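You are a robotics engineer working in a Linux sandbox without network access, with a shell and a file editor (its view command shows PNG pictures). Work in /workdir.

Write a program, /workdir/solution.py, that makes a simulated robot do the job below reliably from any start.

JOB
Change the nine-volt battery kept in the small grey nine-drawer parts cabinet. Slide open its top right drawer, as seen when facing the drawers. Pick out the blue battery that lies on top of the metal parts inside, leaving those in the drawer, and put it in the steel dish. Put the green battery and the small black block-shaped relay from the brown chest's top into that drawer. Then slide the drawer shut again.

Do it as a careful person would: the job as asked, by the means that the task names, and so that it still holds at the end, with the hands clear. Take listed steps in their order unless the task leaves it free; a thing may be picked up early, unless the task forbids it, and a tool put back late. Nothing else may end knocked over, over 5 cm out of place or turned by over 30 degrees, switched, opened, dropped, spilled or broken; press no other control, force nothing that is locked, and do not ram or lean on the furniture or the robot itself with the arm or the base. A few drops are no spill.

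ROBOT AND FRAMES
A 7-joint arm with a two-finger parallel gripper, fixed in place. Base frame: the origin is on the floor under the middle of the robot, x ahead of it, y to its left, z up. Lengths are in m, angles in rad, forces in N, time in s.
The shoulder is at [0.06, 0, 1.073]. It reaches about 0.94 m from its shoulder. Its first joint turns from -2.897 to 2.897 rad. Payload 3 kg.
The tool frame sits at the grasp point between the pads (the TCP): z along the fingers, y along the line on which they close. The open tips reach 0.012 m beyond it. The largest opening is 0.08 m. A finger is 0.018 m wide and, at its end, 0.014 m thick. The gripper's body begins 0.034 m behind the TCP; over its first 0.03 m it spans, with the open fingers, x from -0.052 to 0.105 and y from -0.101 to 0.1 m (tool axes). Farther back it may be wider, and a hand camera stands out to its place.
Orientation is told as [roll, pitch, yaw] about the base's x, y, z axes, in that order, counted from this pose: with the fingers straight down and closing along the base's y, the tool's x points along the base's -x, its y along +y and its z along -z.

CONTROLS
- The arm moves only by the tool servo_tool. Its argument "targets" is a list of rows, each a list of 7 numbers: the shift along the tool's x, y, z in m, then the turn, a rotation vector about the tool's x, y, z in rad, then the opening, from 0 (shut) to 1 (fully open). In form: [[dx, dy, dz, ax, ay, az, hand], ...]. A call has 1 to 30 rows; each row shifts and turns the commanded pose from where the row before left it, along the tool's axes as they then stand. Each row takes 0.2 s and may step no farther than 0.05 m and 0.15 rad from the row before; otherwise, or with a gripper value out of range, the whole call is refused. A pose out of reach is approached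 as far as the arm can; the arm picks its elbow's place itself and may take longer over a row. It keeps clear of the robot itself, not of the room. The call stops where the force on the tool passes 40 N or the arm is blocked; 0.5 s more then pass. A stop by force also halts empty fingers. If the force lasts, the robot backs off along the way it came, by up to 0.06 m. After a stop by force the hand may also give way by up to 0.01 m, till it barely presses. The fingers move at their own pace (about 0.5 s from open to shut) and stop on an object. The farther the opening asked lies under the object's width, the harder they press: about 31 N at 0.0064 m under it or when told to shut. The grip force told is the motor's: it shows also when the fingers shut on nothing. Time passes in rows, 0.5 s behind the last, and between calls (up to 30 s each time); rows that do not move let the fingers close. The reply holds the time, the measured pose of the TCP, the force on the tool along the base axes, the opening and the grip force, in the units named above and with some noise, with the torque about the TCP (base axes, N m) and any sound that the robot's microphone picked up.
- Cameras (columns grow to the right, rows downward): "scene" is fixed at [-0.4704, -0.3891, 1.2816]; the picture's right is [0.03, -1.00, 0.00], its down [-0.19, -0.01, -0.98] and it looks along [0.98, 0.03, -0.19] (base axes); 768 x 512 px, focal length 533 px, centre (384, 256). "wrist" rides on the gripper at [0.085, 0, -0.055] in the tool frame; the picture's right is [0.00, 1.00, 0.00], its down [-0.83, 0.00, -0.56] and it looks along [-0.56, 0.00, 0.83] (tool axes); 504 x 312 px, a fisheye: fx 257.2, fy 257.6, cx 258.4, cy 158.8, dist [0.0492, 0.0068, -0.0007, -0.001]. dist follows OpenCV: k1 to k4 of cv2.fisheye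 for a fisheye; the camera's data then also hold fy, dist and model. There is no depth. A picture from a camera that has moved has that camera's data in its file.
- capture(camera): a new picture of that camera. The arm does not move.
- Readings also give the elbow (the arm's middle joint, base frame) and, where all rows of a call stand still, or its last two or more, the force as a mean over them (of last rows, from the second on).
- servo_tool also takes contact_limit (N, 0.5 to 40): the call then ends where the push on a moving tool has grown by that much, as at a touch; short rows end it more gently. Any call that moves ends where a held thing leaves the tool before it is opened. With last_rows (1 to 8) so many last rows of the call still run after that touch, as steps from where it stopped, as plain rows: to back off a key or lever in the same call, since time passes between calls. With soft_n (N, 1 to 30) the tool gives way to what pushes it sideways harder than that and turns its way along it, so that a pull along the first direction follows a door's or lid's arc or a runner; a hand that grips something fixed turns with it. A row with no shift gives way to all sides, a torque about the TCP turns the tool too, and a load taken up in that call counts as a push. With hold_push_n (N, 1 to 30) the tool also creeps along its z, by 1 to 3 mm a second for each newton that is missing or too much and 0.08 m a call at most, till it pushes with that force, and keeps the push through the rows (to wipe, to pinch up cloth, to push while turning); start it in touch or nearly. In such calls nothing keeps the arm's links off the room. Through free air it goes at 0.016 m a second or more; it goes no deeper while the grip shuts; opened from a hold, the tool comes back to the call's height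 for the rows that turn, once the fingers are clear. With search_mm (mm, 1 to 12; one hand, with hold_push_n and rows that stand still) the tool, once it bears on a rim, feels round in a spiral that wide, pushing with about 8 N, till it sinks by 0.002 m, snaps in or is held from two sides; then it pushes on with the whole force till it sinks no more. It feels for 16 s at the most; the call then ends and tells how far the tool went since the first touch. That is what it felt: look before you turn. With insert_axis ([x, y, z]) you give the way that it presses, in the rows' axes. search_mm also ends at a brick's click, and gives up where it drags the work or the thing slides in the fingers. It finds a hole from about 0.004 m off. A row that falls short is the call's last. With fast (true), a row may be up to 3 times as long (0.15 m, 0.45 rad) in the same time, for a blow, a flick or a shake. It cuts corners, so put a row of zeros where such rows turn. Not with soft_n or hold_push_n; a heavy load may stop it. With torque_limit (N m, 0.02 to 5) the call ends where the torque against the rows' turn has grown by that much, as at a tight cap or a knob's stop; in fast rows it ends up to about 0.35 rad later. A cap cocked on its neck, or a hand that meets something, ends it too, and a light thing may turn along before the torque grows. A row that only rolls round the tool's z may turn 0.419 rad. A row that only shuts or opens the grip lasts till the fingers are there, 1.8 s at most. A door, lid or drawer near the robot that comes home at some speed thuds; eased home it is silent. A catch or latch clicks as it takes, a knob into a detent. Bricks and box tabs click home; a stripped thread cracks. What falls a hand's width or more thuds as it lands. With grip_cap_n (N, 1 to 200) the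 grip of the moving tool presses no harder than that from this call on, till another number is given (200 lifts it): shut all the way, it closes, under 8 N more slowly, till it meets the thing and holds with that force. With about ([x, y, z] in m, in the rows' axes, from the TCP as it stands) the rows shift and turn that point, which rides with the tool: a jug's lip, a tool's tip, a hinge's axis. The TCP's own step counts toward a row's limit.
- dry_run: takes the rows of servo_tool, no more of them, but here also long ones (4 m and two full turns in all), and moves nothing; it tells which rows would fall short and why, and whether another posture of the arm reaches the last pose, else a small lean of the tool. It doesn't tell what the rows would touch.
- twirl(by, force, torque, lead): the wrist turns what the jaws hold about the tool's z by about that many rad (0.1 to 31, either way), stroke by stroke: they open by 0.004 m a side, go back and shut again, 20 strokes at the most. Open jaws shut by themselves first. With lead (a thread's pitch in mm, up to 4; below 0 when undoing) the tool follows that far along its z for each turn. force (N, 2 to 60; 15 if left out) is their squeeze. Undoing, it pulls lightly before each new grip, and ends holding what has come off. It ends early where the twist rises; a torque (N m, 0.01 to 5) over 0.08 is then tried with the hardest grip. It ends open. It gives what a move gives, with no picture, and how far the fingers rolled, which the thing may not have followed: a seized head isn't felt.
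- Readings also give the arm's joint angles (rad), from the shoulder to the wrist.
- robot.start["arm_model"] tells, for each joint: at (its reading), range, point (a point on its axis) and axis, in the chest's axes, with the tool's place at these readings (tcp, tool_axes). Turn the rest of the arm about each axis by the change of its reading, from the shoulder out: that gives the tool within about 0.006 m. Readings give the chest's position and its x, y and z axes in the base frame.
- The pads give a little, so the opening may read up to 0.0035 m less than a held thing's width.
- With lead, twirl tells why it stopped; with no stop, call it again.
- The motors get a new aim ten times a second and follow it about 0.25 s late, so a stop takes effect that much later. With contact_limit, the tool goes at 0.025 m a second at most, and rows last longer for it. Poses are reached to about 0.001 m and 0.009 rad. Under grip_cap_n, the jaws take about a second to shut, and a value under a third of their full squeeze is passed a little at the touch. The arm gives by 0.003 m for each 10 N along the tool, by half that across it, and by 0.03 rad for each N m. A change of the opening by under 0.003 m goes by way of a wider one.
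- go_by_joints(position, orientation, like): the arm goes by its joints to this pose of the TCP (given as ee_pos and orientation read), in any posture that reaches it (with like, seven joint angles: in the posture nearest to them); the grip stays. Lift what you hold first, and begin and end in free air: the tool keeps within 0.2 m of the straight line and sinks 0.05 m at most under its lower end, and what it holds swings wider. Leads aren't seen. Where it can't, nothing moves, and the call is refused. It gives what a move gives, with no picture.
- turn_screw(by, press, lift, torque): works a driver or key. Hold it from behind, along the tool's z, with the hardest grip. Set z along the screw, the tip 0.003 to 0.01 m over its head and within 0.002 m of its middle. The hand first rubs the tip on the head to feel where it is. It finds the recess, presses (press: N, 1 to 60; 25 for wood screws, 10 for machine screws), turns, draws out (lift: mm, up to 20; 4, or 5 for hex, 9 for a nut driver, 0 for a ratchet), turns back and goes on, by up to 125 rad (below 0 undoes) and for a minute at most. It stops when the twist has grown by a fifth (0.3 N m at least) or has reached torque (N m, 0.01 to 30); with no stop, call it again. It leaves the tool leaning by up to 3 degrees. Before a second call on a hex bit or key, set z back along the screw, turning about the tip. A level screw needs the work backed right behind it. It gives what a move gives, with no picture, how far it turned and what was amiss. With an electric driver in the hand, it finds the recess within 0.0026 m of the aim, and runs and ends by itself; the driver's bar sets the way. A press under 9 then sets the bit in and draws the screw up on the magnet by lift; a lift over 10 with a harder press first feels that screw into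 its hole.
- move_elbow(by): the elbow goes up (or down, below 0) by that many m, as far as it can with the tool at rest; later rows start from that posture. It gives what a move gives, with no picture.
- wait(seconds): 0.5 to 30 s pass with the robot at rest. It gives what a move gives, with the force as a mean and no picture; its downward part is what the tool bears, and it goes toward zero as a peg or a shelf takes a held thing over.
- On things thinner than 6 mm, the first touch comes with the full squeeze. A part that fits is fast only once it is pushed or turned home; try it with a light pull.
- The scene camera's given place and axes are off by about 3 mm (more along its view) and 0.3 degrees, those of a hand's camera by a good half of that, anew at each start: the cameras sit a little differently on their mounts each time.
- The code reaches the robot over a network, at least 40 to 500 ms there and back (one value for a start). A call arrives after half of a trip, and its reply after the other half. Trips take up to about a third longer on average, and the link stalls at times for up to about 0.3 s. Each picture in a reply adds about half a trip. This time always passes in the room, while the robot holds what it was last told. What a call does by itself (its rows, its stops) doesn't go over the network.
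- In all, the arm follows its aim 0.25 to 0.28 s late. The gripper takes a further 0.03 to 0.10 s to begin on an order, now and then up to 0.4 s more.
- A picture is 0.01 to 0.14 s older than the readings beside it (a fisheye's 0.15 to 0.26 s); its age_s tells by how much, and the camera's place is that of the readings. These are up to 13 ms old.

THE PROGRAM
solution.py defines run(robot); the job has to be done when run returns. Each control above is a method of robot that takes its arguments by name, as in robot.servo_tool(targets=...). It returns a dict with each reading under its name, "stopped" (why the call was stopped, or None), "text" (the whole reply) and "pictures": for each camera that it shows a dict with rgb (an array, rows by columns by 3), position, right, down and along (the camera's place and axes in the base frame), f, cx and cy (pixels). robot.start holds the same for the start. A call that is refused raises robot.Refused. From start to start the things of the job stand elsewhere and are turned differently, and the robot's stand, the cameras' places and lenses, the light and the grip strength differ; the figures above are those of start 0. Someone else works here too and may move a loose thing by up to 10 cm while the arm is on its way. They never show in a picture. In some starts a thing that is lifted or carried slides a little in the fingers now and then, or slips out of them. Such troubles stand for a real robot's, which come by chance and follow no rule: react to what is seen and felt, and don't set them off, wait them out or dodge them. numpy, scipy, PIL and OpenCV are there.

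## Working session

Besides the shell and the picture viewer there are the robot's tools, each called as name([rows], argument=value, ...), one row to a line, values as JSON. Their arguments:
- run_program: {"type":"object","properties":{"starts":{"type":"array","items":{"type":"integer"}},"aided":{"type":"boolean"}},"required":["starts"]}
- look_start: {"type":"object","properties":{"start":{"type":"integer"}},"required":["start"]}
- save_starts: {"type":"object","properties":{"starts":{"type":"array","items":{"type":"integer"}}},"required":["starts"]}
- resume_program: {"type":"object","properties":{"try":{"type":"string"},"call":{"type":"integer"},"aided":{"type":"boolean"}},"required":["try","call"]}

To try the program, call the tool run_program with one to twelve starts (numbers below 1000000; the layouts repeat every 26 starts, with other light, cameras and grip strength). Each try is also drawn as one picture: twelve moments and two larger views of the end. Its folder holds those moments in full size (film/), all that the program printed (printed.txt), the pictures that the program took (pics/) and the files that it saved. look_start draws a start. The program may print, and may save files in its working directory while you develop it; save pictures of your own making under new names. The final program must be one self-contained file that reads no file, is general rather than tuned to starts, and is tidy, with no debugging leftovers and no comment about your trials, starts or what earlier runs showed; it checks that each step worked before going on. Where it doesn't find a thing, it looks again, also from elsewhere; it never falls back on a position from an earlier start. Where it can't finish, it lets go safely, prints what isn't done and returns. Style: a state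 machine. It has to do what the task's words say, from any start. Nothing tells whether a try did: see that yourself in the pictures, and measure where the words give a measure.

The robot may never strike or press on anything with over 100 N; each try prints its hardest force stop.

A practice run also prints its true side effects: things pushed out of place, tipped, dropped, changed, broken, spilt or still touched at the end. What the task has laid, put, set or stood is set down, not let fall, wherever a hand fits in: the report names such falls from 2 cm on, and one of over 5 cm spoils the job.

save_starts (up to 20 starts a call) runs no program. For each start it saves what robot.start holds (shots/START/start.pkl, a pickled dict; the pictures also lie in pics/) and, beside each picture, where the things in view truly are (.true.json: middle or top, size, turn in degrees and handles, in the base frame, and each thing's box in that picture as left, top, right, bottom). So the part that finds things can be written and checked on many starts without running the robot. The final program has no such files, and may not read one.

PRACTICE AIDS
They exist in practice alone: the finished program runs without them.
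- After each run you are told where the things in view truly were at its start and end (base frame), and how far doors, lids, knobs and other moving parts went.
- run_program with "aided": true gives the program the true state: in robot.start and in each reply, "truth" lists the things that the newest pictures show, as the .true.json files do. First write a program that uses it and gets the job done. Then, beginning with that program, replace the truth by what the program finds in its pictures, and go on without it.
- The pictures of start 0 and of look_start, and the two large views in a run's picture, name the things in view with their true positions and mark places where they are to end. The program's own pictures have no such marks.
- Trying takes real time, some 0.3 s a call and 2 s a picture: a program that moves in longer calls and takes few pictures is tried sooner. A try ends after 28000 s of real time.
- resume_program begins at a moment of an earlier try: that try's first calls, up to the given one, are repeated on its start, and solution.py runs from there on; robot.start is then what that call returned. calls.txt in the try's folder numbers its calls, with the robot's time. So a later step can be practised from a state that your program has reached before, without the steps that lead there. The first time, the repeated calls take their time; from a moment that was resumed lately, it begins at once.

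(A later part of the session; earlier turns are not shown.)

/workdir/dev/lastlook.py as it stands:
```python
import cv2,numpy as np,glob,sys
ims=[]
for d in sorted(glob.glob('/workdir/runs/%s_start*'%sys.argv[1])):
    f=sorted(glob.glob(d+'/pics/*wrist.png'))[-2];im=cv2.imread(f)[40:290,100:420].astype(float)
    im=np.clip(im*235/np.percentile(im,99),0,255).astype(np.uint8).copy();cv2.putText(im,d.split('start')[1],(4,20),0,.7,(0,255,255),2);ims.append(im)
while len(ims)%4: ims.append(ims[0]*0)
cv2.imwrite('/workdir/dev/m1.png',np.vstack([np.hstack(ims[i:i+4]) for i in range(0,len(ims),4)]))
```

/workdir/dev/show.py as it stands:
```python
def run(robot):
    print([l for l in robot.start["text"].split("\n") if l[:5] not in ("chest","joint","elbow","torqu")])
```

run_program(starts=[428,429,430,431,432,433,434,435,436,437,438,439])

```text
start 428: the program ran to its end; ended at 216 s after 94 calls; force stops 0; side effects: none; picture: runs/047_start428/film.png
truly, at the start (base frame, m): top right parts cabinet drawer middle [0.625, 0.556, 1.032], slid to 0.0 (shut 0.0, open 0.125); blue nine-volt battery middle [0.612, 0.542, 1.067], turned -135.0 degrees; steel dish middle [0.276, 0.764, 0.82], turned -155.0 degrees; green nine-volt battery middle [0.415, 0.428, 0.808], turned -171.0 degrees; black relay middle [0.479, 0.534, 0.808], turned -126.0 degrees
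truly, at the end (base frame, m): top right parts cabinet drawer middle [0.625, 0.556, 1.032], slid to -0.0 (shut 0.0, open 0.125); blue nine-volt battery middle [0.273, 0.767, 0.812], turned -165.0 degrees; steel dish middle [0.276, 0.766, 0.82], turned -155.0 degrees; black relay middle [0.608, 0.524, 1.066], turned -135.0 degrees; small green circuit board middle [0.212, 0.651, 0.806], turned -60.0 degrees; middle left parts cabinet drawer middle [0.442, 0.739, 0.935], slid to 0.0 (shut 0.0, open 0.125); top left parts cabinet drawer middle [0.442, 0.739, 1.032], slid to 0.0 (shut 0.0, open 0.125); bottom left parts cabinet drawer middle [0.442, 0.739, 0.838], slid to 0.0 (shut 0.0, open 0.125); black electrolytic capacitor middle [0.443, 0.74, 0.827], turned -135.0 degrees; middle middle parts cabinet drawer middle [0.534, 0.647, 0.935], slid to 0.0 (shut 0.0, open 0.125); top middle parts cabinet drawer middle [0.534, 0.647, 1.032], slid to 0.0 (shut 0.0, open 0.125); bottom middle parts cabinet drawer middle [0.534, 0.647, 0.838], slid to 0.0 (shut 0.0, open 0.125); top brown chest drawer middle [0.236, 0.675, 0.642], slid to 0.0 (shut 0.0, open 0.343); middle right parts cabinet drawer middle [0.625, 0.556, 0.935], slid to 0.0 (shut 0.0, open 0.125); finned heat sink middle [0.626, 0.555, 1.021], turned -135.0 degrees; aluminium power unit middle [0.626, 0.555, 1.047], turned -45.0 degrees
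truly, parts that move: top right parts cabinet drawer slides from 0 (shut) to 125 (open) mm: 0 at the start, 0 to 124 on the way, -0 at the end; top middle parts cabinet drawer slides from 0 (shut) to 125 (open) mm: 0 at the start, 0 to 0 on the way, 0 at the end; top left parts cabinet drawer slides from 0 (shut) to 125 (open) mm: 0 at the start, 0 to 0 on the way, 0 at the end; middle middle parts cabinet drawer slides from 0 (shut) to 125 (open) mm: 0 at the start, 0 to 0 on the way, 0 at the end; middle right parts cabinet drawer slides from 0 (shut) to 125 (open) mm: 0 at the start, 0 to 0 on the way, 0 at the end; middle left parts cabinet drawer slides from 0 (shut) to 125 (open) mm: 0 at the start, 0 to 0 on the way, 0 at the end; bottom right parts cabinet drawer slides from 0 (shut) to 125 (open) mm: 0 at the start, 0 to 0 on the way, 0 at the end; bottom middle parts cabinet drawer slides from 0 (shut) to 125 (open) mm: 0 at the start, 0 to 0 on the way, 0 at the end
Done.

start 429: the program ran to its end; ended at 201 s after 89 calls; force stops 0; side effects: none; picture: runs/047_start429/film.png
truly, at the start (base frame, m): top right parts cabinet drawer middle [0.625, 0.556, 1.032], slid to 0.0 (shut 0.0, open 0.125); blue nine-volt battery middle [0.613, 0.542, 1.067], turned -135.0 degrees; steel dish middle [0.462, 0.518, 0.82], turned 137.0 degrees; green nine-volt battery middle [0.197, 0.53, 0.808], turned 101.0 degrees; black relay middle [0.485, 0.317, 0.808], turned 131.0 degrees
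truly, at the end (base frame, m): top right parts cabinet drawer middle [0.625, 0.556, 1.032], slid to -0.0 (shut 0.0, open 0.125); blue nine-volt battery middle [0.469, 0.524, 0.812], turned -168.0 degrees; steel dish middle [0.46, 0.522, 0.82], turned 135.0 degrees; middle middle parts cabinet drawer middle [0.534, 0.647, 0.935], slid to 0.0 (shut 0.0, open 0.125); green ring choke middle [0.535, 0.648, 0.915], turned -115.0 degrees; top middle parts cabinet drawer middle [0.534, 0.647, 1.032], slid to 0.0 (shut 0.0, open 0.125); middle left parts cabinet drawer middle [0.442, 0.738, 0.935], slid to 0.0 (shut 0.0, open 0.125); blue electrolytic capacitor middle [0.443, 0.74, 1.019], turned -105.0 degrees; top left parts cabinet drawer middle [0.442, 0.738, 1.032], slid to 0.0 (shut 0.0, open 0.125); bottom middle parts cabinet drawer middle [0.534, 0.647, 0.838], slid to 0.0 (shut 0.0, open 0.125); bottom left parts cabinet drawer middle [0.442, 0.738, 0.838], slid to 0.0 (shut 0.0, open 0.125); black electrolytic capacitor middle [0.443, 0.74, 0.827], turned -135.0 degrees; small green circuit board middle [0.212, 0.651, 0.806], turned -60.0 degrees; middle right parts cabinet drawer middle [0.625, 0.556, 0.935], slid to 0.0 (shut 0.0, open 0.125); aluminium power unit middle [0.626, 0.555, 1.047], turned -45.0 degrees; bottom right parts cabinet drawer middle [0.625, 0.556, 0.838], slid to 0.0 (shut 0.0, open 0.125)
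truly, parts that move: top right parts cabinet drawer slides from 0 (shut) to 125 (open) mm: 0 at the start, 0 to 123.1 on the way, -0 at the end; top middle parts cabinet drawer slides from 0 (shut) to 125 (open) mm: 0 at the start, 0 to 0 on the way, 0 at the end; top left parts cabinet drawer slides from 0 (shut) to 125 (open) mm: 0 at the start, 0 to 0 on the way, 0 at the end; middle middle parts cabinet drawer slides from 0 (shut) to 125 (open) mm: 0 at the start, 0 to 0 on the way, 0 at the end; middle right parts cabinet drawer slides from 0 (shut) to 125 (open) mm: 0 at the start, 0 to 0 on the way, 0 at the end; middle left parts cabinet drawer slides from 0 (shut) to 125 (open) mm: 0 at the start, 0 to 0 on the way, 0 at the end; bottom right parts cabinet drawer slides from 0 (shut) to 125 (open) mm: 0 at the start, 0 to 0 on the way, 0 at the end; bottom middle parts cabinet drawer slides from 0 (shut) to 125 (open) mm: 0 at the start, 0 to 0 on the way, 0 at the end
The blue battery slipped out of the fingers.
Done.

start 430: the program ran to its end; ended at 169 s after 80 calls; force stops 0; side effects: none; picture: runs/047_start430/film.png
truly, at the start (base frame, m): top right parts cabinet drawer middle [0.835, 0.051, 1.032], slid to 0.0 (shut 0.0, open 0.125); blue nine-volt battery middle [0.816, 0.05, 1.067], turned 180.0 degrees; steel dish middle [0.571, 0.23, 0.82], turned 53.0 degrees; green nine-volt battery middle [0.511, 0.057, 0.808], turned -9.0 degrees; black relay middle [0.574, 0.092, 0.808], turned 167.0 degrees
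truly, at the end (base frame, m): blue nine-volt battery middle [0.567, 0.229, 0.812], turned -179.0 degrees; steel dish middle [0.571, 0.229, 0.82], turned 53.0 degrees; small green circuit board middle [0.61, 0.41, 0.806], turned -105.0 degrees; middle left parts cabinet drawer middle [0.835, 0.309, 0.935], slid to 0.0 (shut 0.0, open 0.125); blue electrolytic capacitor middle [0.836, 0.309, 1.019], turned -150.0 degrees; top left parts cabinet drawer middle [0.835, 0.309, 1.032], slid to 0.0 (shut 0.0, open 0.125); middle middle parts cabinet drawer middle [0.835, 0.18, 0.935], slid to 0.0 (shut 0.0, open 0.125); top middle parts cabinet drawer middle [0.835, 0.18, 1.032], slid to 0.0 (shut 0.0, open 0.125); green ring choke middle [0.836, 0.18, 0.915], turned -160.0 degrees; bottom left parts cabinet drawer middle [0.835, 0.309, 0.838], slid to 0.0 (shut 0.0, open 0.125); black electrolytic capacitor middle [0.836, 0.309, 0.827], turned 180.0 degrees; bottom middle parts cabinet drawer middle [0.835, 0.18, 0.838], slid to 0.0 (shut 0.0, open 0.125); middle right parts cabinet drawer middle [0.835, 0.051, 0.935], slid to 0.0 (shut 0.0, open 0.125); top brown chest drawer middle [0.644, 0.41, 0.642], slid to 0.0 (shut 0.0, open 0.343); bottom right parts cabinet drawer middle [0.835, 0.051, 0.838], slid to 0.0 (shut 0.0, open 0.125)
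truly, parts that move: top right parts cabinet drawer slides from 0 (shut) to 125 (open) mm: 0 at the start, 0 to 123.2 on the way, -0 at the end; top middle parts cabinet drawer slides from 0 (shut) to 125 (open) mm: 0 at the start, 0 to 0 on the way, 0 at the end; top left parts cabinet drawer slides from 0 (shut) to 125 (open) mm: 0 at the start, 0 to 0 on the way, 0 at the end; middle middle parts cabinet drawer slides from 0 (shut) to 125 (open) mm: 0 at the start, 0 to 0 on the way, 0 at the end; middle right parts cabinet drawer slides from 0 (shut) to 125 (open) mm: 0 at the start, 0 to 0 on the way, 0 at the end; middle left parts cabinet drawer slides from 0 (shut) to 125 (open) mm: 0 at the start, 0 to 0 on the way, 0 at the end; bottom right parts cabinet drawer slides from 0 (shut) to 125 (open) mm: 0 at the start, 0 to 0 on the way, 0 at the end; bottom middle parts cabinet drawer slides from 0 (shut) to 125 (open) mm: 0 at the start, 0 to 0 on the way, 0 at the end
Done.

start 431: the program ran to its end; ended at 284 s after 132 calls; force stops 0; side effects: none; picture: runs/047_start431/film.png
truly, at the start (base frame, m): top right parts cabinet drawer middle [0.625, 0.485, 1.032], slid to 0.0 (shut 0.0, open 0.125); blue nine-volt battery middle [0.605, 0.463, 1.067], turned -135.0 degrees; steel dish middle [0.347, 0.59, 0.82], turned -131.0 degrees; green nine-volt battery middle [0.285, 0.512, 0.808], turned -79.0 degrees; black relay middle [0.421, 0.234, 0.808], turned 84.0 degrees
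truly, at the end (base frame, m): top right parts cabinet drawer middle [0.625, 0.485, 1.032], slid to -0.0 (shut 0.0, open 0.125); blue nine-volt battery middle [0.344, 0.589, 0.812], turned -137.0 degrees; steel dish middle [0.346, 0.59, 0.82], turned -131.0 degrees; black relay middle [0.606, 0.455, 1.066], turned 45.0 degrees; small green circuit board middle [0.212, 0.58, 0.806], turned -60.0 degrees; middle left parts cabinet drawer middle [0.442, 0.668, 0.935], slid to 0.0 (shut 0.0, open 0.125); bottom left parts cabinet drawer middle [0.442, 0.668, 0.838], slid to 0.0 (shut 0.0, open 0.125); black electrolytic capacitor middle [0.443, 0.669, 0.827], turned -135.0 degrees; middle middle parts cabinet drawer middle [0.534, 0.576, 0.935], slid to 0.0 (shut 0.0, open 0.125); top middle parts cabinet drawer middle [0.534, 0.576, 1.032], slid to 0.0 (shut 0.0, open 0.125); bottom middle parts cabinet drawer middle [0.534, 0.576, 0.838], slid to 0.0 (shut 0.0, open 0.125); top brown chest drawer middle [0.236, 0.604, 0.642], slid to 0.0 (shut 0.0, open 0.343); finned heat sink middle [0.618, 0.476, 1.021], turned -135.0 degrees; middle right parts cabinet drawer middle [0.625, 0.485, 0.935], slid to 0.0 (shut 0.0, open 0.125); aluminium power unit middle [0.618, 0.476, 1.047], turned -45.0 degrees; bottom right parts cabinet drawer middle [0.625, 0.485, 0.838], slid to 0.0 (shut 0.0, open 0.125)
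truly, parts that move: top right parts cabinet drawer slides from 0 (shut) to 125 (open) mm: 0 at the start, 0 to 123.7 on the way, -0 at the end; top middle parts cabinet drawer slides from 0 (shut) to 125 (open) mm: 0 at the start, 0 to 0 on the way, 0 at the end; top left parts cabinet drawer slides from 0 (shut) to 125 (open) mm: 0 at the start, 0 to 0 on the way, 0 at the end; middle middle parts cabinet drawer slides from 0 (shut) to 125 (open) mm: 0 at the start, 0 to 0 on the way, 0 at the end; middle left parts cabinet drawer slides from 0 (shut) to 125 (open) mm: 0 at the start, 0 to 0 on the way, 0 at the end; middle right parts cabinet drawer slides from 0 (shut) to 125 (open) mm: 0 at the start, 0 to 0 on the way, 0 at the end; bottom right parts cabinet drawer slides from 0 (shut) to 125 (open) mm: 0 at the start, 0 to 0 on the way, 0 at the end; bottom middle parts cabinet drawer slides from 0 (shut) to 125 (open) mm: 0 at the start, 0 to 0 on the way, 0 at the end
Setback: the arm has no way to put the blue battery down.
Setback: the arm has no way to put the blue battery down.
Setback: the arm has no way to put the blue battery down.
The relay slipped out of the fingers.
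Done.

start 432: the program ran to its end; ended at 206 s after 99 calls; force stops 0; side effects: none; picture: runs/047_start432/film.png
truly, at the start (base frame, m): top right parts cabinet drawer middle [0.199, 0.785, 1.032], slid to 0.0 (shut 0.0, open 0.125); blue nine-volt battery middle [0.2, 0.766, 1.067], turned -90.0 degrees; steel dish middle [0.033, 0.513, 0.82], turned 96.0 degrees; green nine-volt battery middle [0.27, 0.521, 0.808], turned -109.0 degrees; top right parts cabinet drawer inside top [0.199, 0.786, 1.006], turned 0.0 degrees; black relay middle [0.195, 0.599, 0.808], turned -129.0 degrees
truly, at the end (base frame, m): top right parts cabinet drawer middle [0.199, 0.785, 1.032], slid to -0.0 (shut 0.0, open 0.125); blue nine-volt battery middle [0.033, 0.509, 0.812], turned -90.0 degrees; steel dish middle [0.033, 0.513, 0.82], turned 96.0 degrees; green nine-volt battery middle [0.19, 0.796, 1.067], turned -91.0 degrees; top right parts cabinet drawer inside top [0.199, 0.786, 1.006], turned 0.0 degrees; black relay middle [0.206, 0.752, 1.066], turned -91.0 degrees; middle middle parts cabinet drawer middle [0.07, 0.785, 0.935], slid to 0.0 (shut 0.0, open 0.125); green ring choke middle [0.07, 0.786, 0.915], turned -70.0 degrees; top middle parts cabinet drawer middle [0.07, 0.785, 1.032], slid to 0.0 (shut 0.0, open 0.125); middle left parts cabinet drawer middle [-0.059, 0.785, 0.935], slid to 0.0 (shut 0.0, open 0.125); bottom middle parts cabinet drawer middle [0.07, 0.785, 0.838], slid to 0.0 (shut 0.0, open 0.125); bottom left parts cabinet drawer middle [-0.059, 0.785, 0.838], slid to 0.0 (shut 0.0, open 0.125); black electrolytic capacitor middle [-0.059, 0.787, 0.827], turned -90.0 degrees; small green circuit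 board middle [-0.16, 0.56, 0.806], turned -15.0 degrees; middle right parts cabinet drawer middle [0.199, 0.785, 0.935], slid to 0.0 (shut 0.0, open 0.125); finned heat sink middle [0.2, 0.785, 1.021], turned -90.0 degrees
truly, parts that move: top right parts cabinet drawer slides from 0 (shut) to 125 (open) mm: 0 at the start, 0 to 123.2 on the way, -0 at the end; top middle parts cabinet drawer slides from 0 (shut) to 125 (open) mm: 0 at the start, 0 to 0 on the way, 0 at the end; top left parts cabinet drawer slides from 0 (shut) to 125 (open) mm: 0 at the start, 0 to 0 on the way, 0 at the end; middle middle parts cabinet drawer slides from 0 (shut) to 125 (open) mm: 0 at the start, 0 to 0 on the way, 0 at the end; middle right parts cabinet drawer slides from 0 (shut) to 125 (open) mm: 0 at the start, 0 to 0 on the way, 0 at the end; middle left parts cabinet drawer slides from 0 (shut) to 125 (open) mm: 0 at the start, 0 to 0 on the way, 0 at the end; bottom right parts cabinet drawer slides from 0 (shut) to 125 (open) mm: 0 at the start, 0 to 0 on the way, 0 at the end; bottom middle parts cabinet drawer slides from 0 (shut) to 125 (open) mm: 0 at the start, 0 to 0 on the way, 0 at the end
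Done.

start 433: the program ran to its end; ended at 205 s after 96 calls; force stops 0; side effects: none; picture: runs/047_start433/film.png
truly, at the start (base frame, m): top right parts cabinet drawer middle [0.342, 0.555, 1.032], slid to 0.0004 (shut 0.0, open 0.125); steel dish middle [0.047, 0.418, 0.82], turned -67.0 degrees; green nine-volt battery middle [0.222, 0.468, 0.808], turned -1.0 degrees; black relay middle [0.179, 0.318, 0.808], turned -56.0 degrees
truly, at the end (base frame, m): top right parts cabinet drawer middle [0.342, 0.556, 1.032], slid to -0.0 (shut 0.0, open 0.125); blue nine-volt battery middle [0.047, 0.416, 0.812], turned -135.0 degrees; steel dish middle [0.048, 0.418, 0.82], turned -67.0 degrees; middle right parts cabinet drawer middle [0.342, 0.556, 0.935], slid to 0.0 (shut 0.0, open 0.125); middle middle parts cabinet drawer middle [0.251, 0.647, 0.935], slid to 0.0 (shut 0.0, open 0.125); green ring choke middle [0.252, 0.648, 0.915], turned -115.0 degrees; top middle parts cabinet drawer middle [0.251, 0.647, 1.032], slid to 0.0 (shut 0.0, open 0.125); aluminium power unit middle [0.349, 0.562, 1.047], turned -45.0 degrees; bottom right parts cabinet drawer middle [0.342, 0.556, 0.838], slid to 0.0 (shut 0.0, open 0.125); yellow film capacitor middle [0.343, 0.557, 0.819], turned -125.0 degrees; bottom middle parts cabinet drawer middle [0.251, 0.647, 0.838], slid to 0.0 (shut 0.0, open 0.125); middle left parts cabinet drawer middle [0.159, 0.739, 0.935], slid to 0.0 (shut 0.0, open 0.125); top left parts cabinet drawer middle [0.159, 0.739, 1.032], slid to 0.0 (shut 0.0, open 0.125); bottom left parts cabinet drawer middle [0.159, 0.739, 0.838], slid to 0.0 (shut 0.0, open 0.125); small green circuit board middle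 [-0.071, 0.651, 0.806], turned -60.0 degrees; black electrolytic capacitor middle [0.16, 0.74, 0.827], turned -135.0 degrees
truly, parts that move: top right parts cabinet drawer slides from 0 (shut) to 125 (open) mm: 0.4 at the start, -0 to 121.9 on the way, -0 at the end; top middle parts cabinet drawer slides from 0 (shut) to 125 (open) mm: 0 at the start, 0 to 0 on the way, 0 at the end; top left parts cabinet drawer slides from 0 (shut) to 125 (open) mm: 0 at the start, 0 to 0 on the way, 0 at the end; middle middle parts cabinet drawer slides from 0 (shut) to 125 (open) mm: 0 at the start, 0 to 0 on the way, 0 at the end; middle right parts cabinet drawer slides from 0 (shut) to 125 (open) mm: 0 at the start, 0 to 0 on the way, 0 at the end; middle left parts cabinet drawer slides from 0 (shut) to 125 (open) mm: 0 at the start, 0 to 0 on the way, 0 at the end; bottom right parts cabinet drawer slides from 0 (shut) to 125 (open) mm: 0 at the start, 0 to 0 on the way, 0 at the end; bottom middle parts cabinet drawer slides from 0 (shut) to 125 (open) mm: 0 at the start, 0 to 0 on the way, 0 at the end
Done.

start 434: the program ran to its end; ended at 336 s after 148 calls; force stops 0; side effects: none; picture: runs/047_start434/film.png
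truly, at the start (base frame, m): top right parts cabinet drawer middle [0.199, 0.785, 1.032], slid to 0.0 (shut 0.0, open 0.125); blue nine-volt battery middle [0.2, 0.766, 1.067], turned -90.0 degrees; steel dish middle [0.009, 0.645, 0.82], turned 89.0 degrees; green nine-volt battery middle [0.051, 0.536, 0.808], turned -65.0 degrees; top right parts cabinet drawer inside top [0.199, 0.786, 1.006], turned 0.0 degrees; black relay middle [0.163, 0.589, 0.808], turned -76.0 degrees
truly, at the end (base frame, m): top right parts cabinet drawer middle [0.199, 0.785, 1.032], slid to -0.0 (shut 0.0, open 0.125); blue nine-volt battery middle [0.01, 0.646, 0.812], turned 91.0 degrees; steel dish middle [0.008, 0.646, 0.82], turned 91.0 degrees; green nine-volt battery middle [0.193, 0.795, 1.067], turned -90.0 degrees; black relay middle [0.209, 0.745, 1.066], turned -90.0 degrees; middle middle parts cabinet drawer middle [0.07, 0.785, 0.935], slid to 0.0 (shut 0.0, open 0.125); green ring choke middle [0.07, 0.786, 0.915], turned -70.0 degrees; top middle parts cabinet drawer middle [0.07, 0.785, 1.032], slid to 0.0 (shut 0.0, open 0.125); middle left parts cabinet drawer middle [-0.059, 0.785, 0.935], slid to 0.0 (shut 0.0, open 0.125); bottom middle parts cabinet drawer middle [0.07, 0.785, 0.838], slid to -0.0 (shut 0.0, open 0.125); bottom left parts cabinet drawer middle [-0.059, 0.785, 0.838], slid to 0.0 (shut 0.0, open 0.125); black electrolytic capacitor middle [-0.059, 0.787, 0.827], turned -90.0 degrees; small green circuit board middle [-0.16, 0.56, 0.806], turned -15.0 degrees; middle right parts cabinet drawer middle [0.199, 0.785, 0.935], slid to 0.0 (shut 0.0, open 0.125); finned heat sink middle [0.2, 0.785, 1.021], turned -90.0 degrees; aluminium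 power unit middle [0.2, 0.784, 1.047], turned 0.0 degrees
truly, parts that move: top right parts cabinet drawer slides from 0 (shut) to 125 (open) mm: 0 at the start, 0 to 123.8 on the way, -0 at the end; top middle parts cabinet drawer slides from 0 (shut) to 125 (open) mm: 0 at the start, 0 to 0 on the way, 0 at the end; top left parts cabinet drawer slides from 0 (shut) to 125 (open) mm: 0 at the start, 0 to 0 on the way, 0 at the end; middle middle parts cabinet drawer slides from 0 (shut) to 125 (open) mm: 0 at the start, 0 to 0 on the way, 0 at the end; middle right parts cabinet drawer slides from 0 (shut) to 125 (open) mm: 0 at the start, 0 to 0 on the way, 0 at the end; middle left parts cabinet drawer slides from 0 (shut) to 125 (open) mm: 0 at the start, 0 to 0 on the way, 0 at the end; bottom right parts cabinet drawer slides from 0 (shut) to 125 (open) mm: 0 at the start, 0 to 0 on the way, 0 at the end; bottom middle parts cabinet drawer slides from 0 (shut) to 125 (open) mm: 0 at the start, 0 to 0 on the way, -0 at the end
The blue battery slipped out of the fingers.
Setback: the hand has no room for the blue battery.
Setback: the hand has no room for the blue battery.
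The blue battery slipped out of the fingers.
Done.

start 435: the program ran to its end; ended at 191 s after 91 calls; force stops 0; side effects: none; picture: runs/047_start435/film.png
truly, at the start (base frame, m): top right parts cabinet drawer middle [0.151, -0.835, 1.032], slid to 0.0 (shut 0.0, open 0.125); blue nine-volt battery middle [0.15, -0.816, 1.067], turned 90.0 degrees; steel dish middle [0.379, -0.674, 0.82], turned -171.0 degrees; green nine-volt battery middle [0.271, -0.666, 0.808], turned 20.0 degrees; top right parts cabinet drawer inside top [0.151, -0.836, 1.006], turned 180.0 degrees; black relay middle [0.085, -0.533, 0.808], turned -5.0 degrees
truly, at the end (base frame, m): top right parts cabinet drawer middle [0.151, -0.835, 1.032], slid to -0.0 (shut 0.0, open 0.125); blue nine-volt battery middle [0.379, -0.671, 0.812], turned 91.0 degrees; steel dish middle [0.379, -0.674, 0.82], turned -171.0 degrees; middle middle parts cabinet drawer middle [0.28, -0.835, 0.935], slid to 0.0 (shut 0.0, open 0.125); green ring choke middle [0.28, -0.836, 0.915], turned 110.0 degrees; middle left parts cabinet drawer middle [0.409, -0.835, 0.935], slid to 0.0 (shut 0.0, open 0.125); blue electrolytic capacitor middle [0.409, -0.836, 1.019], turned 120.0 degrees; top left parts cabinet drawer middle [0.409, -0.835, 1.032], slid to 0.0 (shut 0.0, open 0.125); bottom middle parts cabinet drawer middle [0.28, -0.835, 0.838], slid to 0.0 (shut 0.0, open 0.125); bottom left parts cabinet drawer middle [0.409, -0.835, 0.838], slid to 0.0 (shut 0.0, open 0.125); black electrolytic capacitor middle [0.409, -0.836, 0.827], turned 90.0 degrees; middle right parts cabinet drawer middle [0.151, -0.835, 0.935], slid to 0.0 (shut 0.0, open 0.125); small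 green circuit board middle [0.51, -0.61, 0.806], turned 165.0 degrees; bottom right parts cabinet drawer middle [0.151, -0.835, 0.838], slid to 0.0 (shut 0.0, open 0.125); yellow film capacitor middle [0.151, -0.837, 0.819], turned 100.0 degrees; top brown chest drawer middle [0.51, -0.644, 0.642], slid to 0.0 (shut 0.0, open 0.343)
truly, parts that move: top right parts cabinet drawer slides from 0 (shut) to 125 (open) mm: 0 at the start, 0 to 124.7 on the way, -0 at the end; top middle parts cabinet drawer slides from 0 (shut) to 125 (open) mm: 0 at the start, 0 to 0 on the way, 0 at the end; top left parts cabinet drawer slides from 0 (shut) to 125 (open) mm: 0 at the start, 0 to 0 on the way, 0 at the end; middle middle parts cabinet drawer slides from 0 (shut) to 125 (open) mm: 0 at the start, 0 to 0 on the way, 0 at the end; middle right parts cabinet drawer slides from 0 (shut) to 125 (open) mm: 0 at the start, 0 to 0 on the way, 0 at the end; middle left parts cabinet drawer slides from 0 (shut) to 125 (open) mm: 0 at the start, 0 to 0 on the way, 0 at the end; bottom right parts cabinet drawer slides from 0 (shut) to 125 (open) mm: 0 at the start, 0 to 0 on the way, 0 at the end; bottom middle parts cabinet drawer slides from 0 (shut) to 125 (open) mm: 0 at the start, 0 to 0 on the way, 0 at the end
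The relay slipped out of the fingers.
Done.

start 436: the program ran to its end; ended at 167 s after 79 calls; force stops 0; side effects: none; picture: runs/047_start436/film.png
truly, at the start (base frame, m): top right parts cabinet drawer middle [0.696, 0.485, 1.032], slid to 0.0 (shut 0.0, open 0.125); blue nine-volt battery middle [0.683, 0.471, 1.067], turned -135.0 degrees; steel dish middle [0.443, 0.516, 0.82], turned 17.0 degrees; green nine-volt battery middle [0.489, 0.374, 0.808], turned 92.0 degrees; black relay middle [0.367, 0.477, 0.808], turned 139.0 degrees
truly, at the end (base frame, m): top right parts cabinet drawer middle [0.696, 0.485, 1.032], slid to -0.0 (shut 0.0, open 0.125); blue nine-volt battery middle [0.441, 0.514, 0.812], turned -135.0 degrees; steel dish middle [0.443, 0.516, 0.82], turned 17.0 degrees; green nine-volt battery middle [0.704, 0.492, 1.067], turned 136.0 degrees; black relay middle [0.676, 0.454, 1.066], turned 135.0 degrees; middle middle parts cabinet drawer middle [0.605, 0.576, 0.935], slid to 0.0 (shut 0.0, open 0.125); green ring choke middle [0.606, 0.577, 0.915], turned -115.0 degrees; top middle parts cabinet drawer middle [0.605, 0.576, 1.032], slid to 0.0 (shut 0.0, open 0.125); middle left parts cabinet drawer middle [0.513, 0.668, 0.935], slid to 0.0 (shut 0.0, open 0.125); bottom middle parts cabinet drawer middle [0.605, 0.576, 0.838], slid to 0.0 (shut 0.0, open 0.125); bottom left parts cabinet drawer middle [0.513, 0.668, 0.838], slid to 0.0 (shut 0.0, open 0.125); black electrolytic capacitor middle [0.514, 0.669, 0.827], turned -135.0 degrees; small green circuit board middle [0.283, 0.58, 0.806], turned -60.0 degrees; middle right parts cabinet drawer middle [0.696, 0.485, 0.935], slid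 to 0.0 (shut 0.0, open 0.125); finned heat sink middle [0.696, 0.484, 1.021], turned -135.0 degrees; aluminium power unit middle [0.696, 0.484, 1.047], turned -45.0 degrees
truly, parts that move: top right parts cabinet drawer slides from 0 (shut) to 125 (open) mm: 0 at the start, 0 to 122.8 on the way, -0 at the end; top middle parts cabinet drawer slides from 0 (shut) to 125 (open) mm: 0 at the start, 0 to 0 on the way, 0 at the end; top left parts cabinet drawer slides from 0 (shut) to 125 (open) mm: 0 at the start, 0 to 0 on the way, 0 at the end; middle middle parts cabinet drawer slides from 0 (shut) to 125 (open) mm: 0 at the start, 0 to 0 on the way, 0 at the end; middle right parts cabinet drawer slides from 0 (shut) to 125 (open) mm: 0 at the start, 0 to 0 on the way, 0 at the end; middle left parts cabinet drawer slides from 0 (shut) to 125 (open) mm: 0 at the start, 0 to 0 on the way, 0 at the end; bottom right parts cabinet drawer slides from 0 (shut) to 125 (open) mm: 0 at the start, 0 to 0 on the way, 0 at the end; bottom middle parts cabinet drawer slides from 0 (shut) to 125 (open) mm: 0 at the start, 0 to 0 on the way, 0 at the end
Done.

start 437: the program ran to its end; ended at 225 s after 95 calls; force stops 0; side effects: none; picture: runs/047_start437/film.png
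truly, at the start (base frame, m): top right parts cabinet drawer middle [0.885, -0.099, 1.032], slid to 0.0 (shut 0.0, open 0.125); blue nine-volt battery middle [0.866, -0.1, 1.067], turned 180.0 degrees; steel dish middle [0.764, 0.135, 0.82], turned 71.0 degrees; green nine-volt battery middle [0.747, -0.012, 0.808], turned -176.0 degrees; top right parts cabinet drawer inside top [0.886, -0.099, 1.006], turned -90.0 degrees; black relay middle [0.67, -0.126, 0.808], turned 179.0 degrees
truly, at the end (base frame, m): top right parts cabinet drawer middle [0.885, -0.099, 1.032], slid to -0.0 (shut 0.0, open 0.125); blue nine-volt battery middle [0.758, 0.135, 0.812], turned 179.0 degrees; steel dish middle [0.761, 0.135, 0.82], turned 70.0 degrees; green nine-volt battery middle [0.895, -0.09, 1.067], turned -180.0 degrees; black relay middle [0.847, -0.107, 1.066], turned 180.0 degrees; middle middle parts cabinet drawer middle [0.885, 0.03, 0.935], slid to 0.0 (shut 0.0, open 0.125); green ring choke middle [0.886, 0.03, 0.915], turned -160.0 degrees; top middle parts cabinet drawer middle [0.885, 0.03, 1.032], slid to 0.0 (shut 0.0, open 0.125); middle left parts cabinet drawer middle [0.885, 0.159, 0.935], slid to 0.0 (shut 0.0, open 0.125); bottom middle parts cabinet drawer middle [0.885, 0.03, 0.838], slid to 0.0 (shut 0.0, open 0.125); bottom left parts cabinet drawer middle [0.885, 0.159, 0.838], slid to 0.0 (shut 0.0, open 0.125); black electrolytic capacitor middle [0.886, 0.159, 0.827], turned 180.0 degrees; small green circuit board middle [0.66, 0.26, 0.806], turned -105.0 degrees; middle right parts cabinet drawer middle [0.885, -0.099, 0.935], slid to 0.0 (shut 0.0, open 0.125); finned heat sink middle [0.885, -0.1, 1.021], turned 180.0 degrees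; aluminium power unit middle [0.885, -0.1, 1.047], turned -90.0 degrees
truly, parts that move: top right parts cabinet drawer slides from 0 (shut) to 125 (open) mm: 0 at the start, 0 to 123.5 on the way, -0 at the end; top middle parts cabinet drawer slides from 0 (shut) to 125 (open) mm: 0 at the start, 0 to 0 on the way, 0 at the end; top left parts cabinet drawer slides from 0 (shut) to 125 (open) mm: 0 at the start, 0 to 0 on the way, 0 at the end; middle middle parts cabinet drawer slides from 0 (shut) to 125 (open) mm: 0 at the start, 0 to 0 on the way, 0 at the end; middle right parts cabinet drawer slides from 0 (shut) to 125 (open) mm: 0 at the start, 0 to 0 on the way, 0 at the end; middle left parts cabinet drawer slides from 0 (shut) to 125 (open) mm: 0 at the start, 0 to 0 on the way, 0 at the end; bottom right parts cabinet drawer slides from 0 (shut) to 125 (open) mm: 0 at the start, 0 to 0 on the way, 0 at the end; bottom middle parts cabinet drawer slides from 0 (shut) to 125 (open) mm: 0 at the start, 0 to 0 on the way, 0 at the end
Done.

start 438: the program ran to its end; ended at 229 s after 112 calls; force stops 0; side effects: none; picture: runs/047_start438/film.png
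truly, at the start (base frame, m): top right parts cabinet drawer middle [0.625, 0.556, 1.032], slid to 0.0 (shut 0.0, open 0.125); blue nine-volt battery middle [0.613, 0.542, 1.067], turned -135.0 degrees; steel dish middle [0.363, 0.558, 0.82], turned 69.0 degrees; green nine-volt battery middle [0.355, 0.397, 0.808], turned -15.0 degrees; black relay middle [0.487, 0.449, 0.808], turned -75.0 degrees
truly, at the end (base frame, m): blue nine-volt battery middle [0.36, 0.555, 0.812], turned -135.0 degrees; steel dish middle [0.363, 0.558, 0.82], turned 69.0 degrees; middle middle parts cabinet drawer middle [0.534, 0.647, 0.935], slid to 0.0 (shut 0.0, open 0.125); green ring choke middle [0.535, 0.648, 0.915], turned -115.0 degrees; top middle parts cabinet drawer middle [0.534, 0.647, 1.032], slid to 0.0 (shut 0.0, open 0.125); middle left parts cabinet drawer middle [0.442, 0.738, 0.935], slid to 0.0 (shut 0.0, open 0.125); blue electrolytic capacitor middle [0.443, 0.74, 1.019], turned -105.0 degrees; top left parts cabinet drawer middle [0.442, 0.738, 1.032], slid to 0.0 (shut 0.0, open 0.125); bottom middle parts cabinet drawer middle [0.534, 0.647, 0.838], slid to 0.0 (shut 0.0, open 0.125); bottom left parts cabinet drawer middle [0.442, 0.738, 0.838], slid to 0.0 (shut 0.0, open 0.125); black electrolytic capacitor middle [0.443, 0.74, 0.827], turned -135.0 degrees; small green circuit board middle [0.212, 0.651, 0.806], turned -60.0 degrees; middle right parts cabinet drawer middle [0.625, 0.556, 0.935], slid to 0.0 (shut 0.0, open 0.125); bottom right parts cabinet drawer middle [0.625, 0.556, 0.838], slid to 0.0 (shut 0.0, open 0.125); yellow film capacitor middle [0.626, 0.557, 0.819], turned -125.0 degrees; top brown chest drawer middle [0.236, 0.675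, 0.642], slid to 0.0 (shut 0.0, open 0.343)
truly, parts that move: top right parts cabinet drawer slides from 0 (shut) to 125 (open) mm: 0 at the start, 0 to 124.2 on the way, -0 at the end; top middle parts cabinet drawer slides from 0 (shut) to 125 (open) mm: 0 at the start, 0 to 0 on the way, 0 at the end; top left parts cabinet drawer slides from 0 (shut) to 125 (open) mm: 0 at the start, 0 to 0 on the way, 0 at the end; middle middle parts cabinet drawer slides from 0 (shut) to 125 (open) mm: 0 at the start, 0 to 0 on the way, 0 at the end; middle right parts cabinet drawer slides from 0 (shut) to 125 (open) mm: 0 at the start, 0 to 0 on the way, 0 at the end; middle left parts cabinet drawer slides from 0 (shut) to 125 (open) mm: 0 at the start, 0 to 0 on the way, 0 at the end; bottom right parts cabinet drawer slides from 0 (shut) to 125 (open) mm: 0 at the start, 0 to 0 on the way, 0 at the end; bottom middle parts cabinet drawer slides from 0 (shut) to 125 (open) mm: 0 at the start, 0 to 0 on the way, 0 at the end
The relay slipped out of the fingers.
The blue battery slipped out of the fingers.
Done.

start 439: the program ran to its end; ended at 191 s after 91 calls; force stops 0; side effects: none; picture: runs/047_start439/film.png
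truly, at the start (base frame, m): top right parts cabinet drawer middle [0.885, -0.1, 1.032], slid to 0.0 (shut 0.0, open 0.125); blue nine-volt battery middle [0.866, -0.1, 1.067], turned 180.0 degrees; steel dish middle [0.771, 0.287, 0.82], turned -116.0 degrees; green nine-volt battery middle [0.77, 0.163, 0.808], turned 113.0 degrees; black relay middle [0.673, 0.028, 0.808], turned -132.0 degrees
truly, at the end (base frame, m): top right parts cabinet drawer middle [0.885, -0.1, 1.032], slid to -0.0 (shut 0.0, open 0.125); blue nine-volt battery middle [0.769, 0.29, 0.812], turned 150.0 degrees; steel dish middle [0.771, 0.288, 0.82], turned -117.0 degrees; green nine-volt battery middle [0.882, -0.093, 1.067], turned 122.0 degrees; black relay middle [0.848, -0.109, 1.066], turned -74.0 degrees; small green circuit board middle [0.66, 0.26, 0.806], turned -105.0 degrees; middle left parts cabinet drawer middle [0.885, 0.159, 0.935], slid to 0.0 (shut 0.0, open 0.125); top left parts cabinet drawer middle [0.885, 0.159, 1.032], slid to 0.0 (shut 0.0, open 0.125); bottom left parts cabinet drawer middle [0.885, 0.159, 0.838], slid to 0.0 (shut 0.0, open 0.125); black electrolytic capacitor middle [0.887, 0.159, 0.827], turned 180.0 degrees; middle middle parts cabinet drawer middle [0.885, 0.03, 0.935], slid to 0.0 (shut 0.0, open 0.125); top middle parts cabinet drawer middle [0.885, 0.03, 1.032], slid to 0.0 (shut 0.0, open 0.125); bottom middle parts cabinet drawer middle [0.885, 0.03, 0.838], slid to 0.0 (shut 0.0, open 0.125); top brown chest drawer middle [0.694, 0.26, 0.642], slid to 0.0 (shut 0.0, open 0.343); middle right parts cabinet drawer middle [0.885, -0.1, 0.935], slid to 0.0 (shut 0.0, open 0.125); finned heat sink middle [0.885, -0.1, 1.021],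 turned 180.0 degrees
truly, parts that move: top right parts cabinet drawer slides from 0 (shut) to 125 (open) mm: 0 at the start, 0 to 124.2 on the way, -0 at the end; top middle parts cabinet drawer slides from 0 (shut) to 125 (open) mm: 0 at the start, 0 to 0 on the way, 0 at the end; top left parts cabinet drawer slides from 0 (shut) to 125 (open) mm: 0 at the start, 0 to 0 on the way, 0 at the end; middle middle parts cabinet drawer slides from 0 (shut) to 125 (open) mm: 0 at the start, 0 to 0 on the way, 0 at the end; middle right parts cabinet drawer slides from 0 (shut) to 125 (open) mm: 0 at the start, 0 to 0 on the way, 0 at the end; middle left parts cabinet drawer slides from 0 (shut) to 125 (open) mm: 0 at the start, 0 to 0 on the way, 0 at the end; bottom right parts cabinet drawer slides from 0 (shut) to 125 (open) mm: 0 at the start, 0 to 0 on the way, 0 at the end; bottom middle parts cabinet drawer slides from 0 (shut) to 125 (open) mm: 0 at the start, 0 to 0 on the way, 0 at the end
The relay slipped out of the fingers.
Done.
```

```bash
cd /workdir && n=$(ls runs | tail -1 | cut -c1-3) && echo $n && python dev/lastlook.py $n
```

```text
047
```

View /workdir/dev/m1.png

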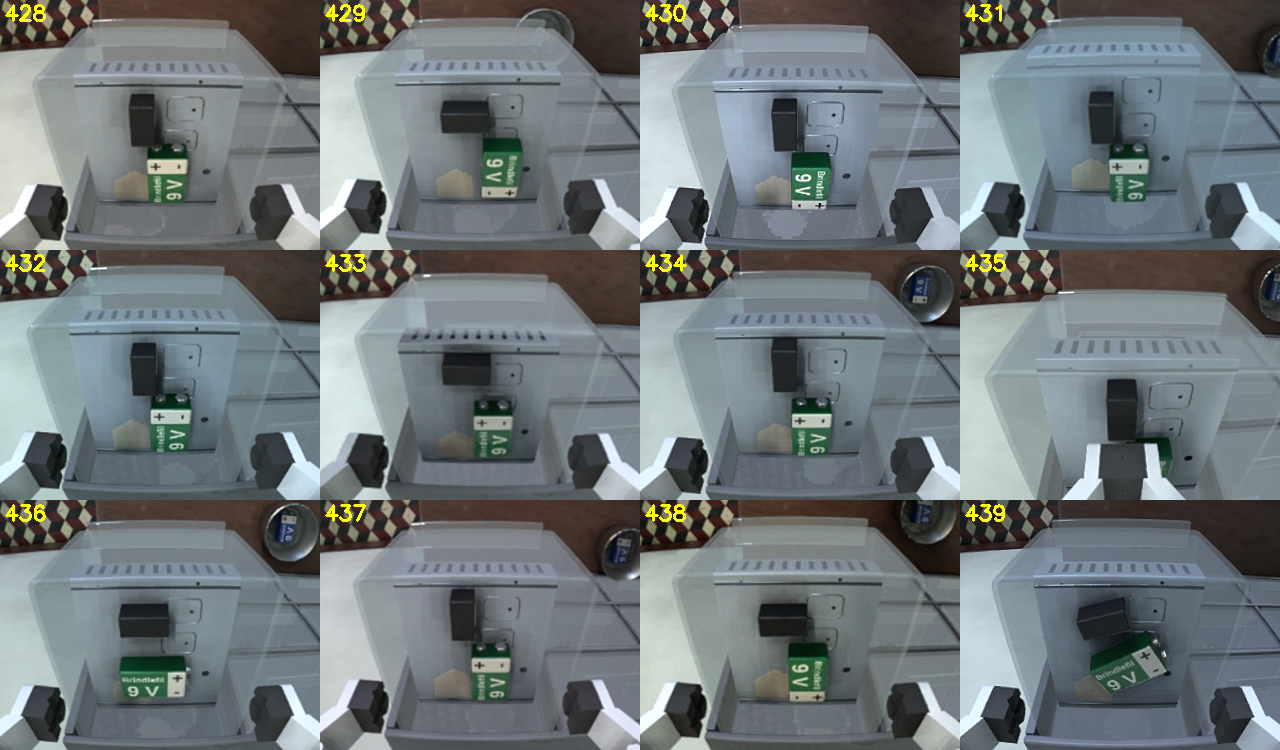

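```bash
cd /workdir && for n in $(ls runs | cut -c1-3 | uniq); do t=$(ls -d runs/${n}_* | wc -l); [ $t -ge 4 ] && echo "$n tries $t with-slips $(grep -l slipped runs/${n}_*/printed.txt 2>/dev/null| wc -l) slips $(cat runs/${n}_*/printed.txt 2>/dev/null | grep -c slipped)"; done; cat dev/slips.py | head -30; for s in 435 431; do awk '{printf "%s:%.1f%s ", $1, $2-p, ($4=="servo_tool"?"":substr($4,1,1)); p=$2}' runs/047_start$s/calls.txt | cut -c150-; echo; done; cat > dev/strip.py <<'E'
import cv2,glob,sys,numpy as np
d,a,b='/workdir/runs/'+sys.argv[1],int(sys.argv[2]),int(sys.argv[3])
fs=sorted(glob.glob(d+'/pics/*wrist.png'))[1:]
calls=[l.split()[0] for l in open(d+'/calls.txt') if 'capture' in l]
ims=[]
for f,c in list(zip(fs,calls))[a:b]:
    im=cv2.resize(cv2.imread(f),(336,208));im=(255*(im/255.)**0.7).astype(np.uint8);cv2.putText(im,c,(4,18),0,0.6,(0,255,255),2);ims.append(im)
while len(ims)%4: ims.append(ims[0]*0)
cv2.imwrite('/workdir/dev/m2.png',np.vstack([np.hstack(ims[i:i+4]) for i in range(0,len(ims),4)]))
E
python dev/strip.py 047_start431 3 19
```

```text
006 tries 8 with-slips 0 slips 0
008 tries 6 with-slips 2 slips 2
010 tries 8 with-slips 2 slips 4
011 tries 10 with-slips 0 slips 0
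012 tries 12 with-slips 2 slips 3
018 tries 6 with-slips 3 slips 4
019 tries 12 with-slips 3 slips 5
020 tries 12 with-slips 2 slips 6
036 tries 12 with-slips 2 slips 5
041 tries 10 with-slips 3 slips 4
042 tries 6 with-slips 0 slips 0
043 tries 12 with-slips 2 slips 3
047 tries 12 with-slips 6 slips 8
from lib import *
import json,re
np.set_printoptions(precision=3,suppress=True,linewidth=170)
F=Frame(*true_frame(load(2049%26)[1]))
j=json.load(open('/workdir/runs/041_start2049/pics/114_wrist.json'))
al,dn=np.array(j['along']),np.array(j['down']); x=-0.83*dn-0.56*al; z=-0.56*dn+0.83*al
print('2049 tcp',F.from_base(np.array(j['position'])-0.085*x+0.055*z),'z',z@F.axes)
for d in sorted(glob.glob('/workdir/runs/*')):
    if not os.path.exists(d+'/log.txt'): continue
    L=open(d+'/log.txt').read().split('\n'); idx=[i for i,l in enumerate(L) if l.startswith('== find_slipped')]
    if not idx or not os.path.exists(d+'/rec.pkl'): continue
    try: R=pickle.load(open(d+'/rec.pkl','rb'))
    except Exception: continue
    s=int(d.split('start')[1].split('_')[0]);F=Frame(*true_frame(load(s%26)[1]))
    for i in idx:
        name=[n for n in (BLUE,GREEN,RELAY) if n in L[i]][0]
        m=re.match(r'\s*(\d+) t.*?\[([^\]]*)\]',L[i-1])
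        if not m: continue
        n=int(m[1]);p=np.array(m[2].split(),float)
        t=next((truths(r,F)[name].centre for r in R if r['n']>n and name in truths(r,F)),None)
        if p[2]>0.12: print(d[-12:],name[:5],p,'->',None if t is None else ((t-p)[:2],round(t[2],2)))
.1 23:1.0 24:2.2 25:0.1c 26:2.7 27:1.3m 28:4.5 29:2.2 30:2.1 31:1.0 32:1.0 33:5.8 34:1.2 35:1.2 36:6.1 37:0.1c 38:1.6m 39:1.1 40:0.1c 41:1.4 42:4.6 43:2.0 44:1.0 45:1.6 46:5.7 47:0.1c 48:1.7 49:3.9 50:4.2 51:1.0 52:2.2 53:0.2c 54:3.7 55:0.1c 56:1.3 57:4.6 58:2.2 59:1.5 60:1.6 61:6.5 62:0.1c 63:1.3 64:4.0 65:2.9 66:1.0 67:2.0 68:0.1c 69:1.5 70:0.1c 71:5.8 72:0.1c 73:1.2 74:4.6 75:2.4 76:1.1 77:1.6 78:6.9 79:1.0 80:0.1c 81:1.4 82:2.9 83:0.8 84:0.1c 85:2.9 86:6.6 87:3.6 88:3.7 89:1.3 90:2.2 91:0.1c 

1c 23:1.1m 24:3.8 25:0.1c 26:1.2 27:4.6 28:1.9 29:1.5 30:1.6 31:5.0 32:0.1c 33:1.1m 34:6.8 35:0.0c 36:1.2m 37:3.2 38:0.0c 39:1.1m 40:2.0 41:0.1c 42:1.3 43:3.7 44:3.3 45:1.0 46:2.0 47:0.0c 48:2.4 49:6.6 50:3.6 51:3.9 52:1.1 53:4.7 54:0.0c 55:1.3 56:4.6 57:2.1 58:1.0 59:1.7 60:5.2 61:0.1c 62:2.2 63:4.0 64:3.9 65:1.0 66:2.2 67:0.0c 68:3.2 69:0.9m 70:4.3 71:2.4 72:2.4 73:0.9 74:1.0 75:5.8 76:1.4 77:1.1 78:5.9 79:0.0c 80:1.2m 81:5.1 82:0.0c 83:1.7 84:4.6 85:2.4 86:0.9 87:1.8 88:6.4 89:0.0c 90:1.3 91:3.8 92:3.9 93:1.3 94:2.0 95:0.0c 96:1.4 97:0.1c 98:4.3 99:0.1c 100:1.2 101:4.3 102:2.2 103:1.0 104:1.7 105:2.9 106:0.8 107:0.1c 108:1.6 109:0.1c 110:1.3 111:4.6 112:2.2 113:0.9 114:1.8 115:6.8 116:1.2 117:0.1c 118:1.3 119:3.8 120:3.4 121:0.9 122:2.0 123:0.0c 124:1.8 125:0.1c 126:3.0 127:6.6 128:3.8 129:3.7 130:1.2 131:2.9 132:0.1c 
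```

View /workdir/dev/m2.png

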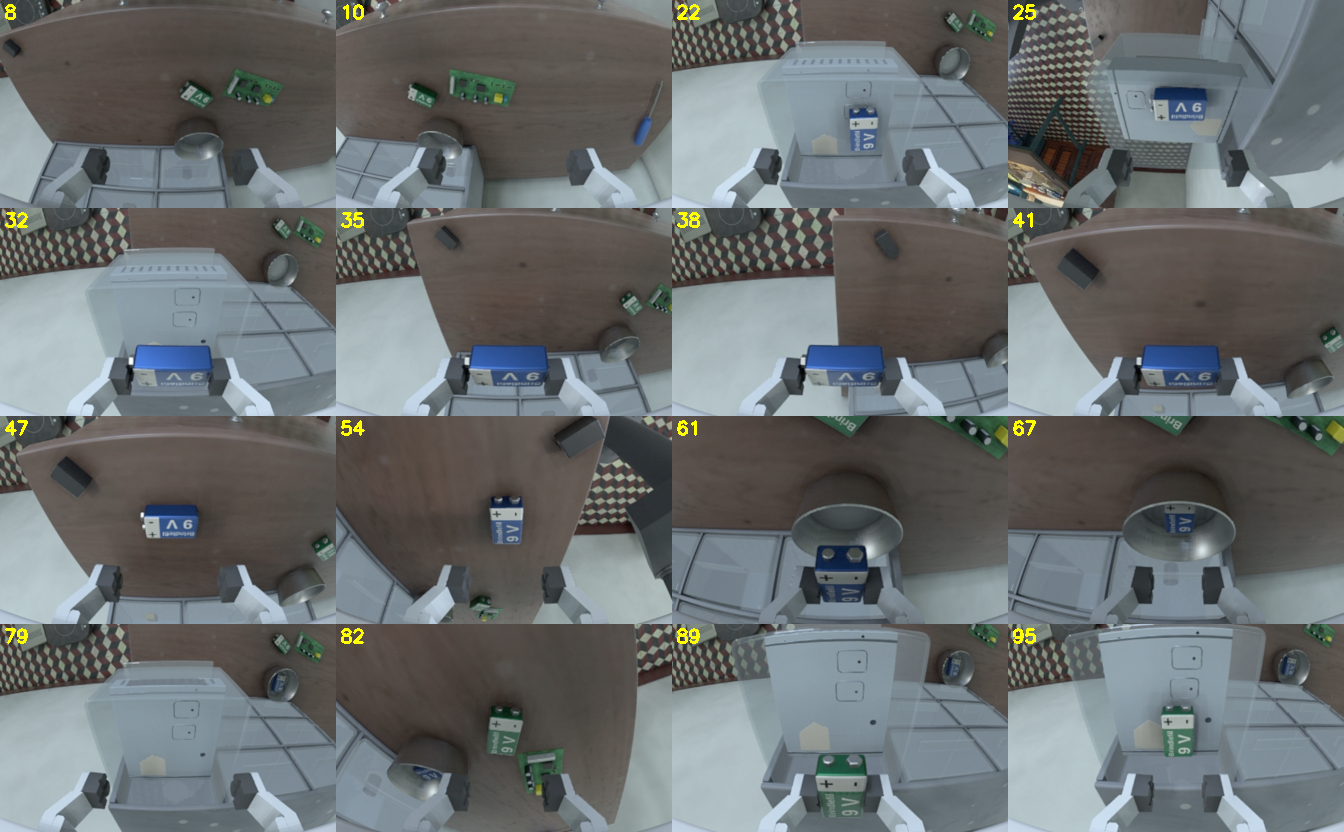

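```bash
cd /workdir && awk '{printf "%s:%.1f%s ", $1, $2-p, ($4=="servo_tool"?"":substr($4,1,1)); p=$2}' runs/047_start439/calls.txt | cut -c380-; echo; python dev/strip.py 047_start439 12 20; grep -l -i -E "fell|fall" runs/*/log.txt | head; cp dev/show.py solution.py
```

```text
2.4 55:0.1c 56:4.2 57:0.1c 58:1.3 59:4.4 60:1.8 61:1.5 62:2.0 63:3.7 64:0.8 65:0.0c 66:2.6 67:0.1c 68:1.2 69:4.4 70:2.0 71:1.6 72:1.8 73:5.9 74:0.1c 75:3.4 76:0.1c 77:1.4 78:4.0 79:3.9 80:1.0 81:2.0 82:0.1c 83:1.5 84:0.1c 85:3.1 86:6.6 87:3.9 88:4.1 89:1.2 90:3.0 91:0.1c 
```

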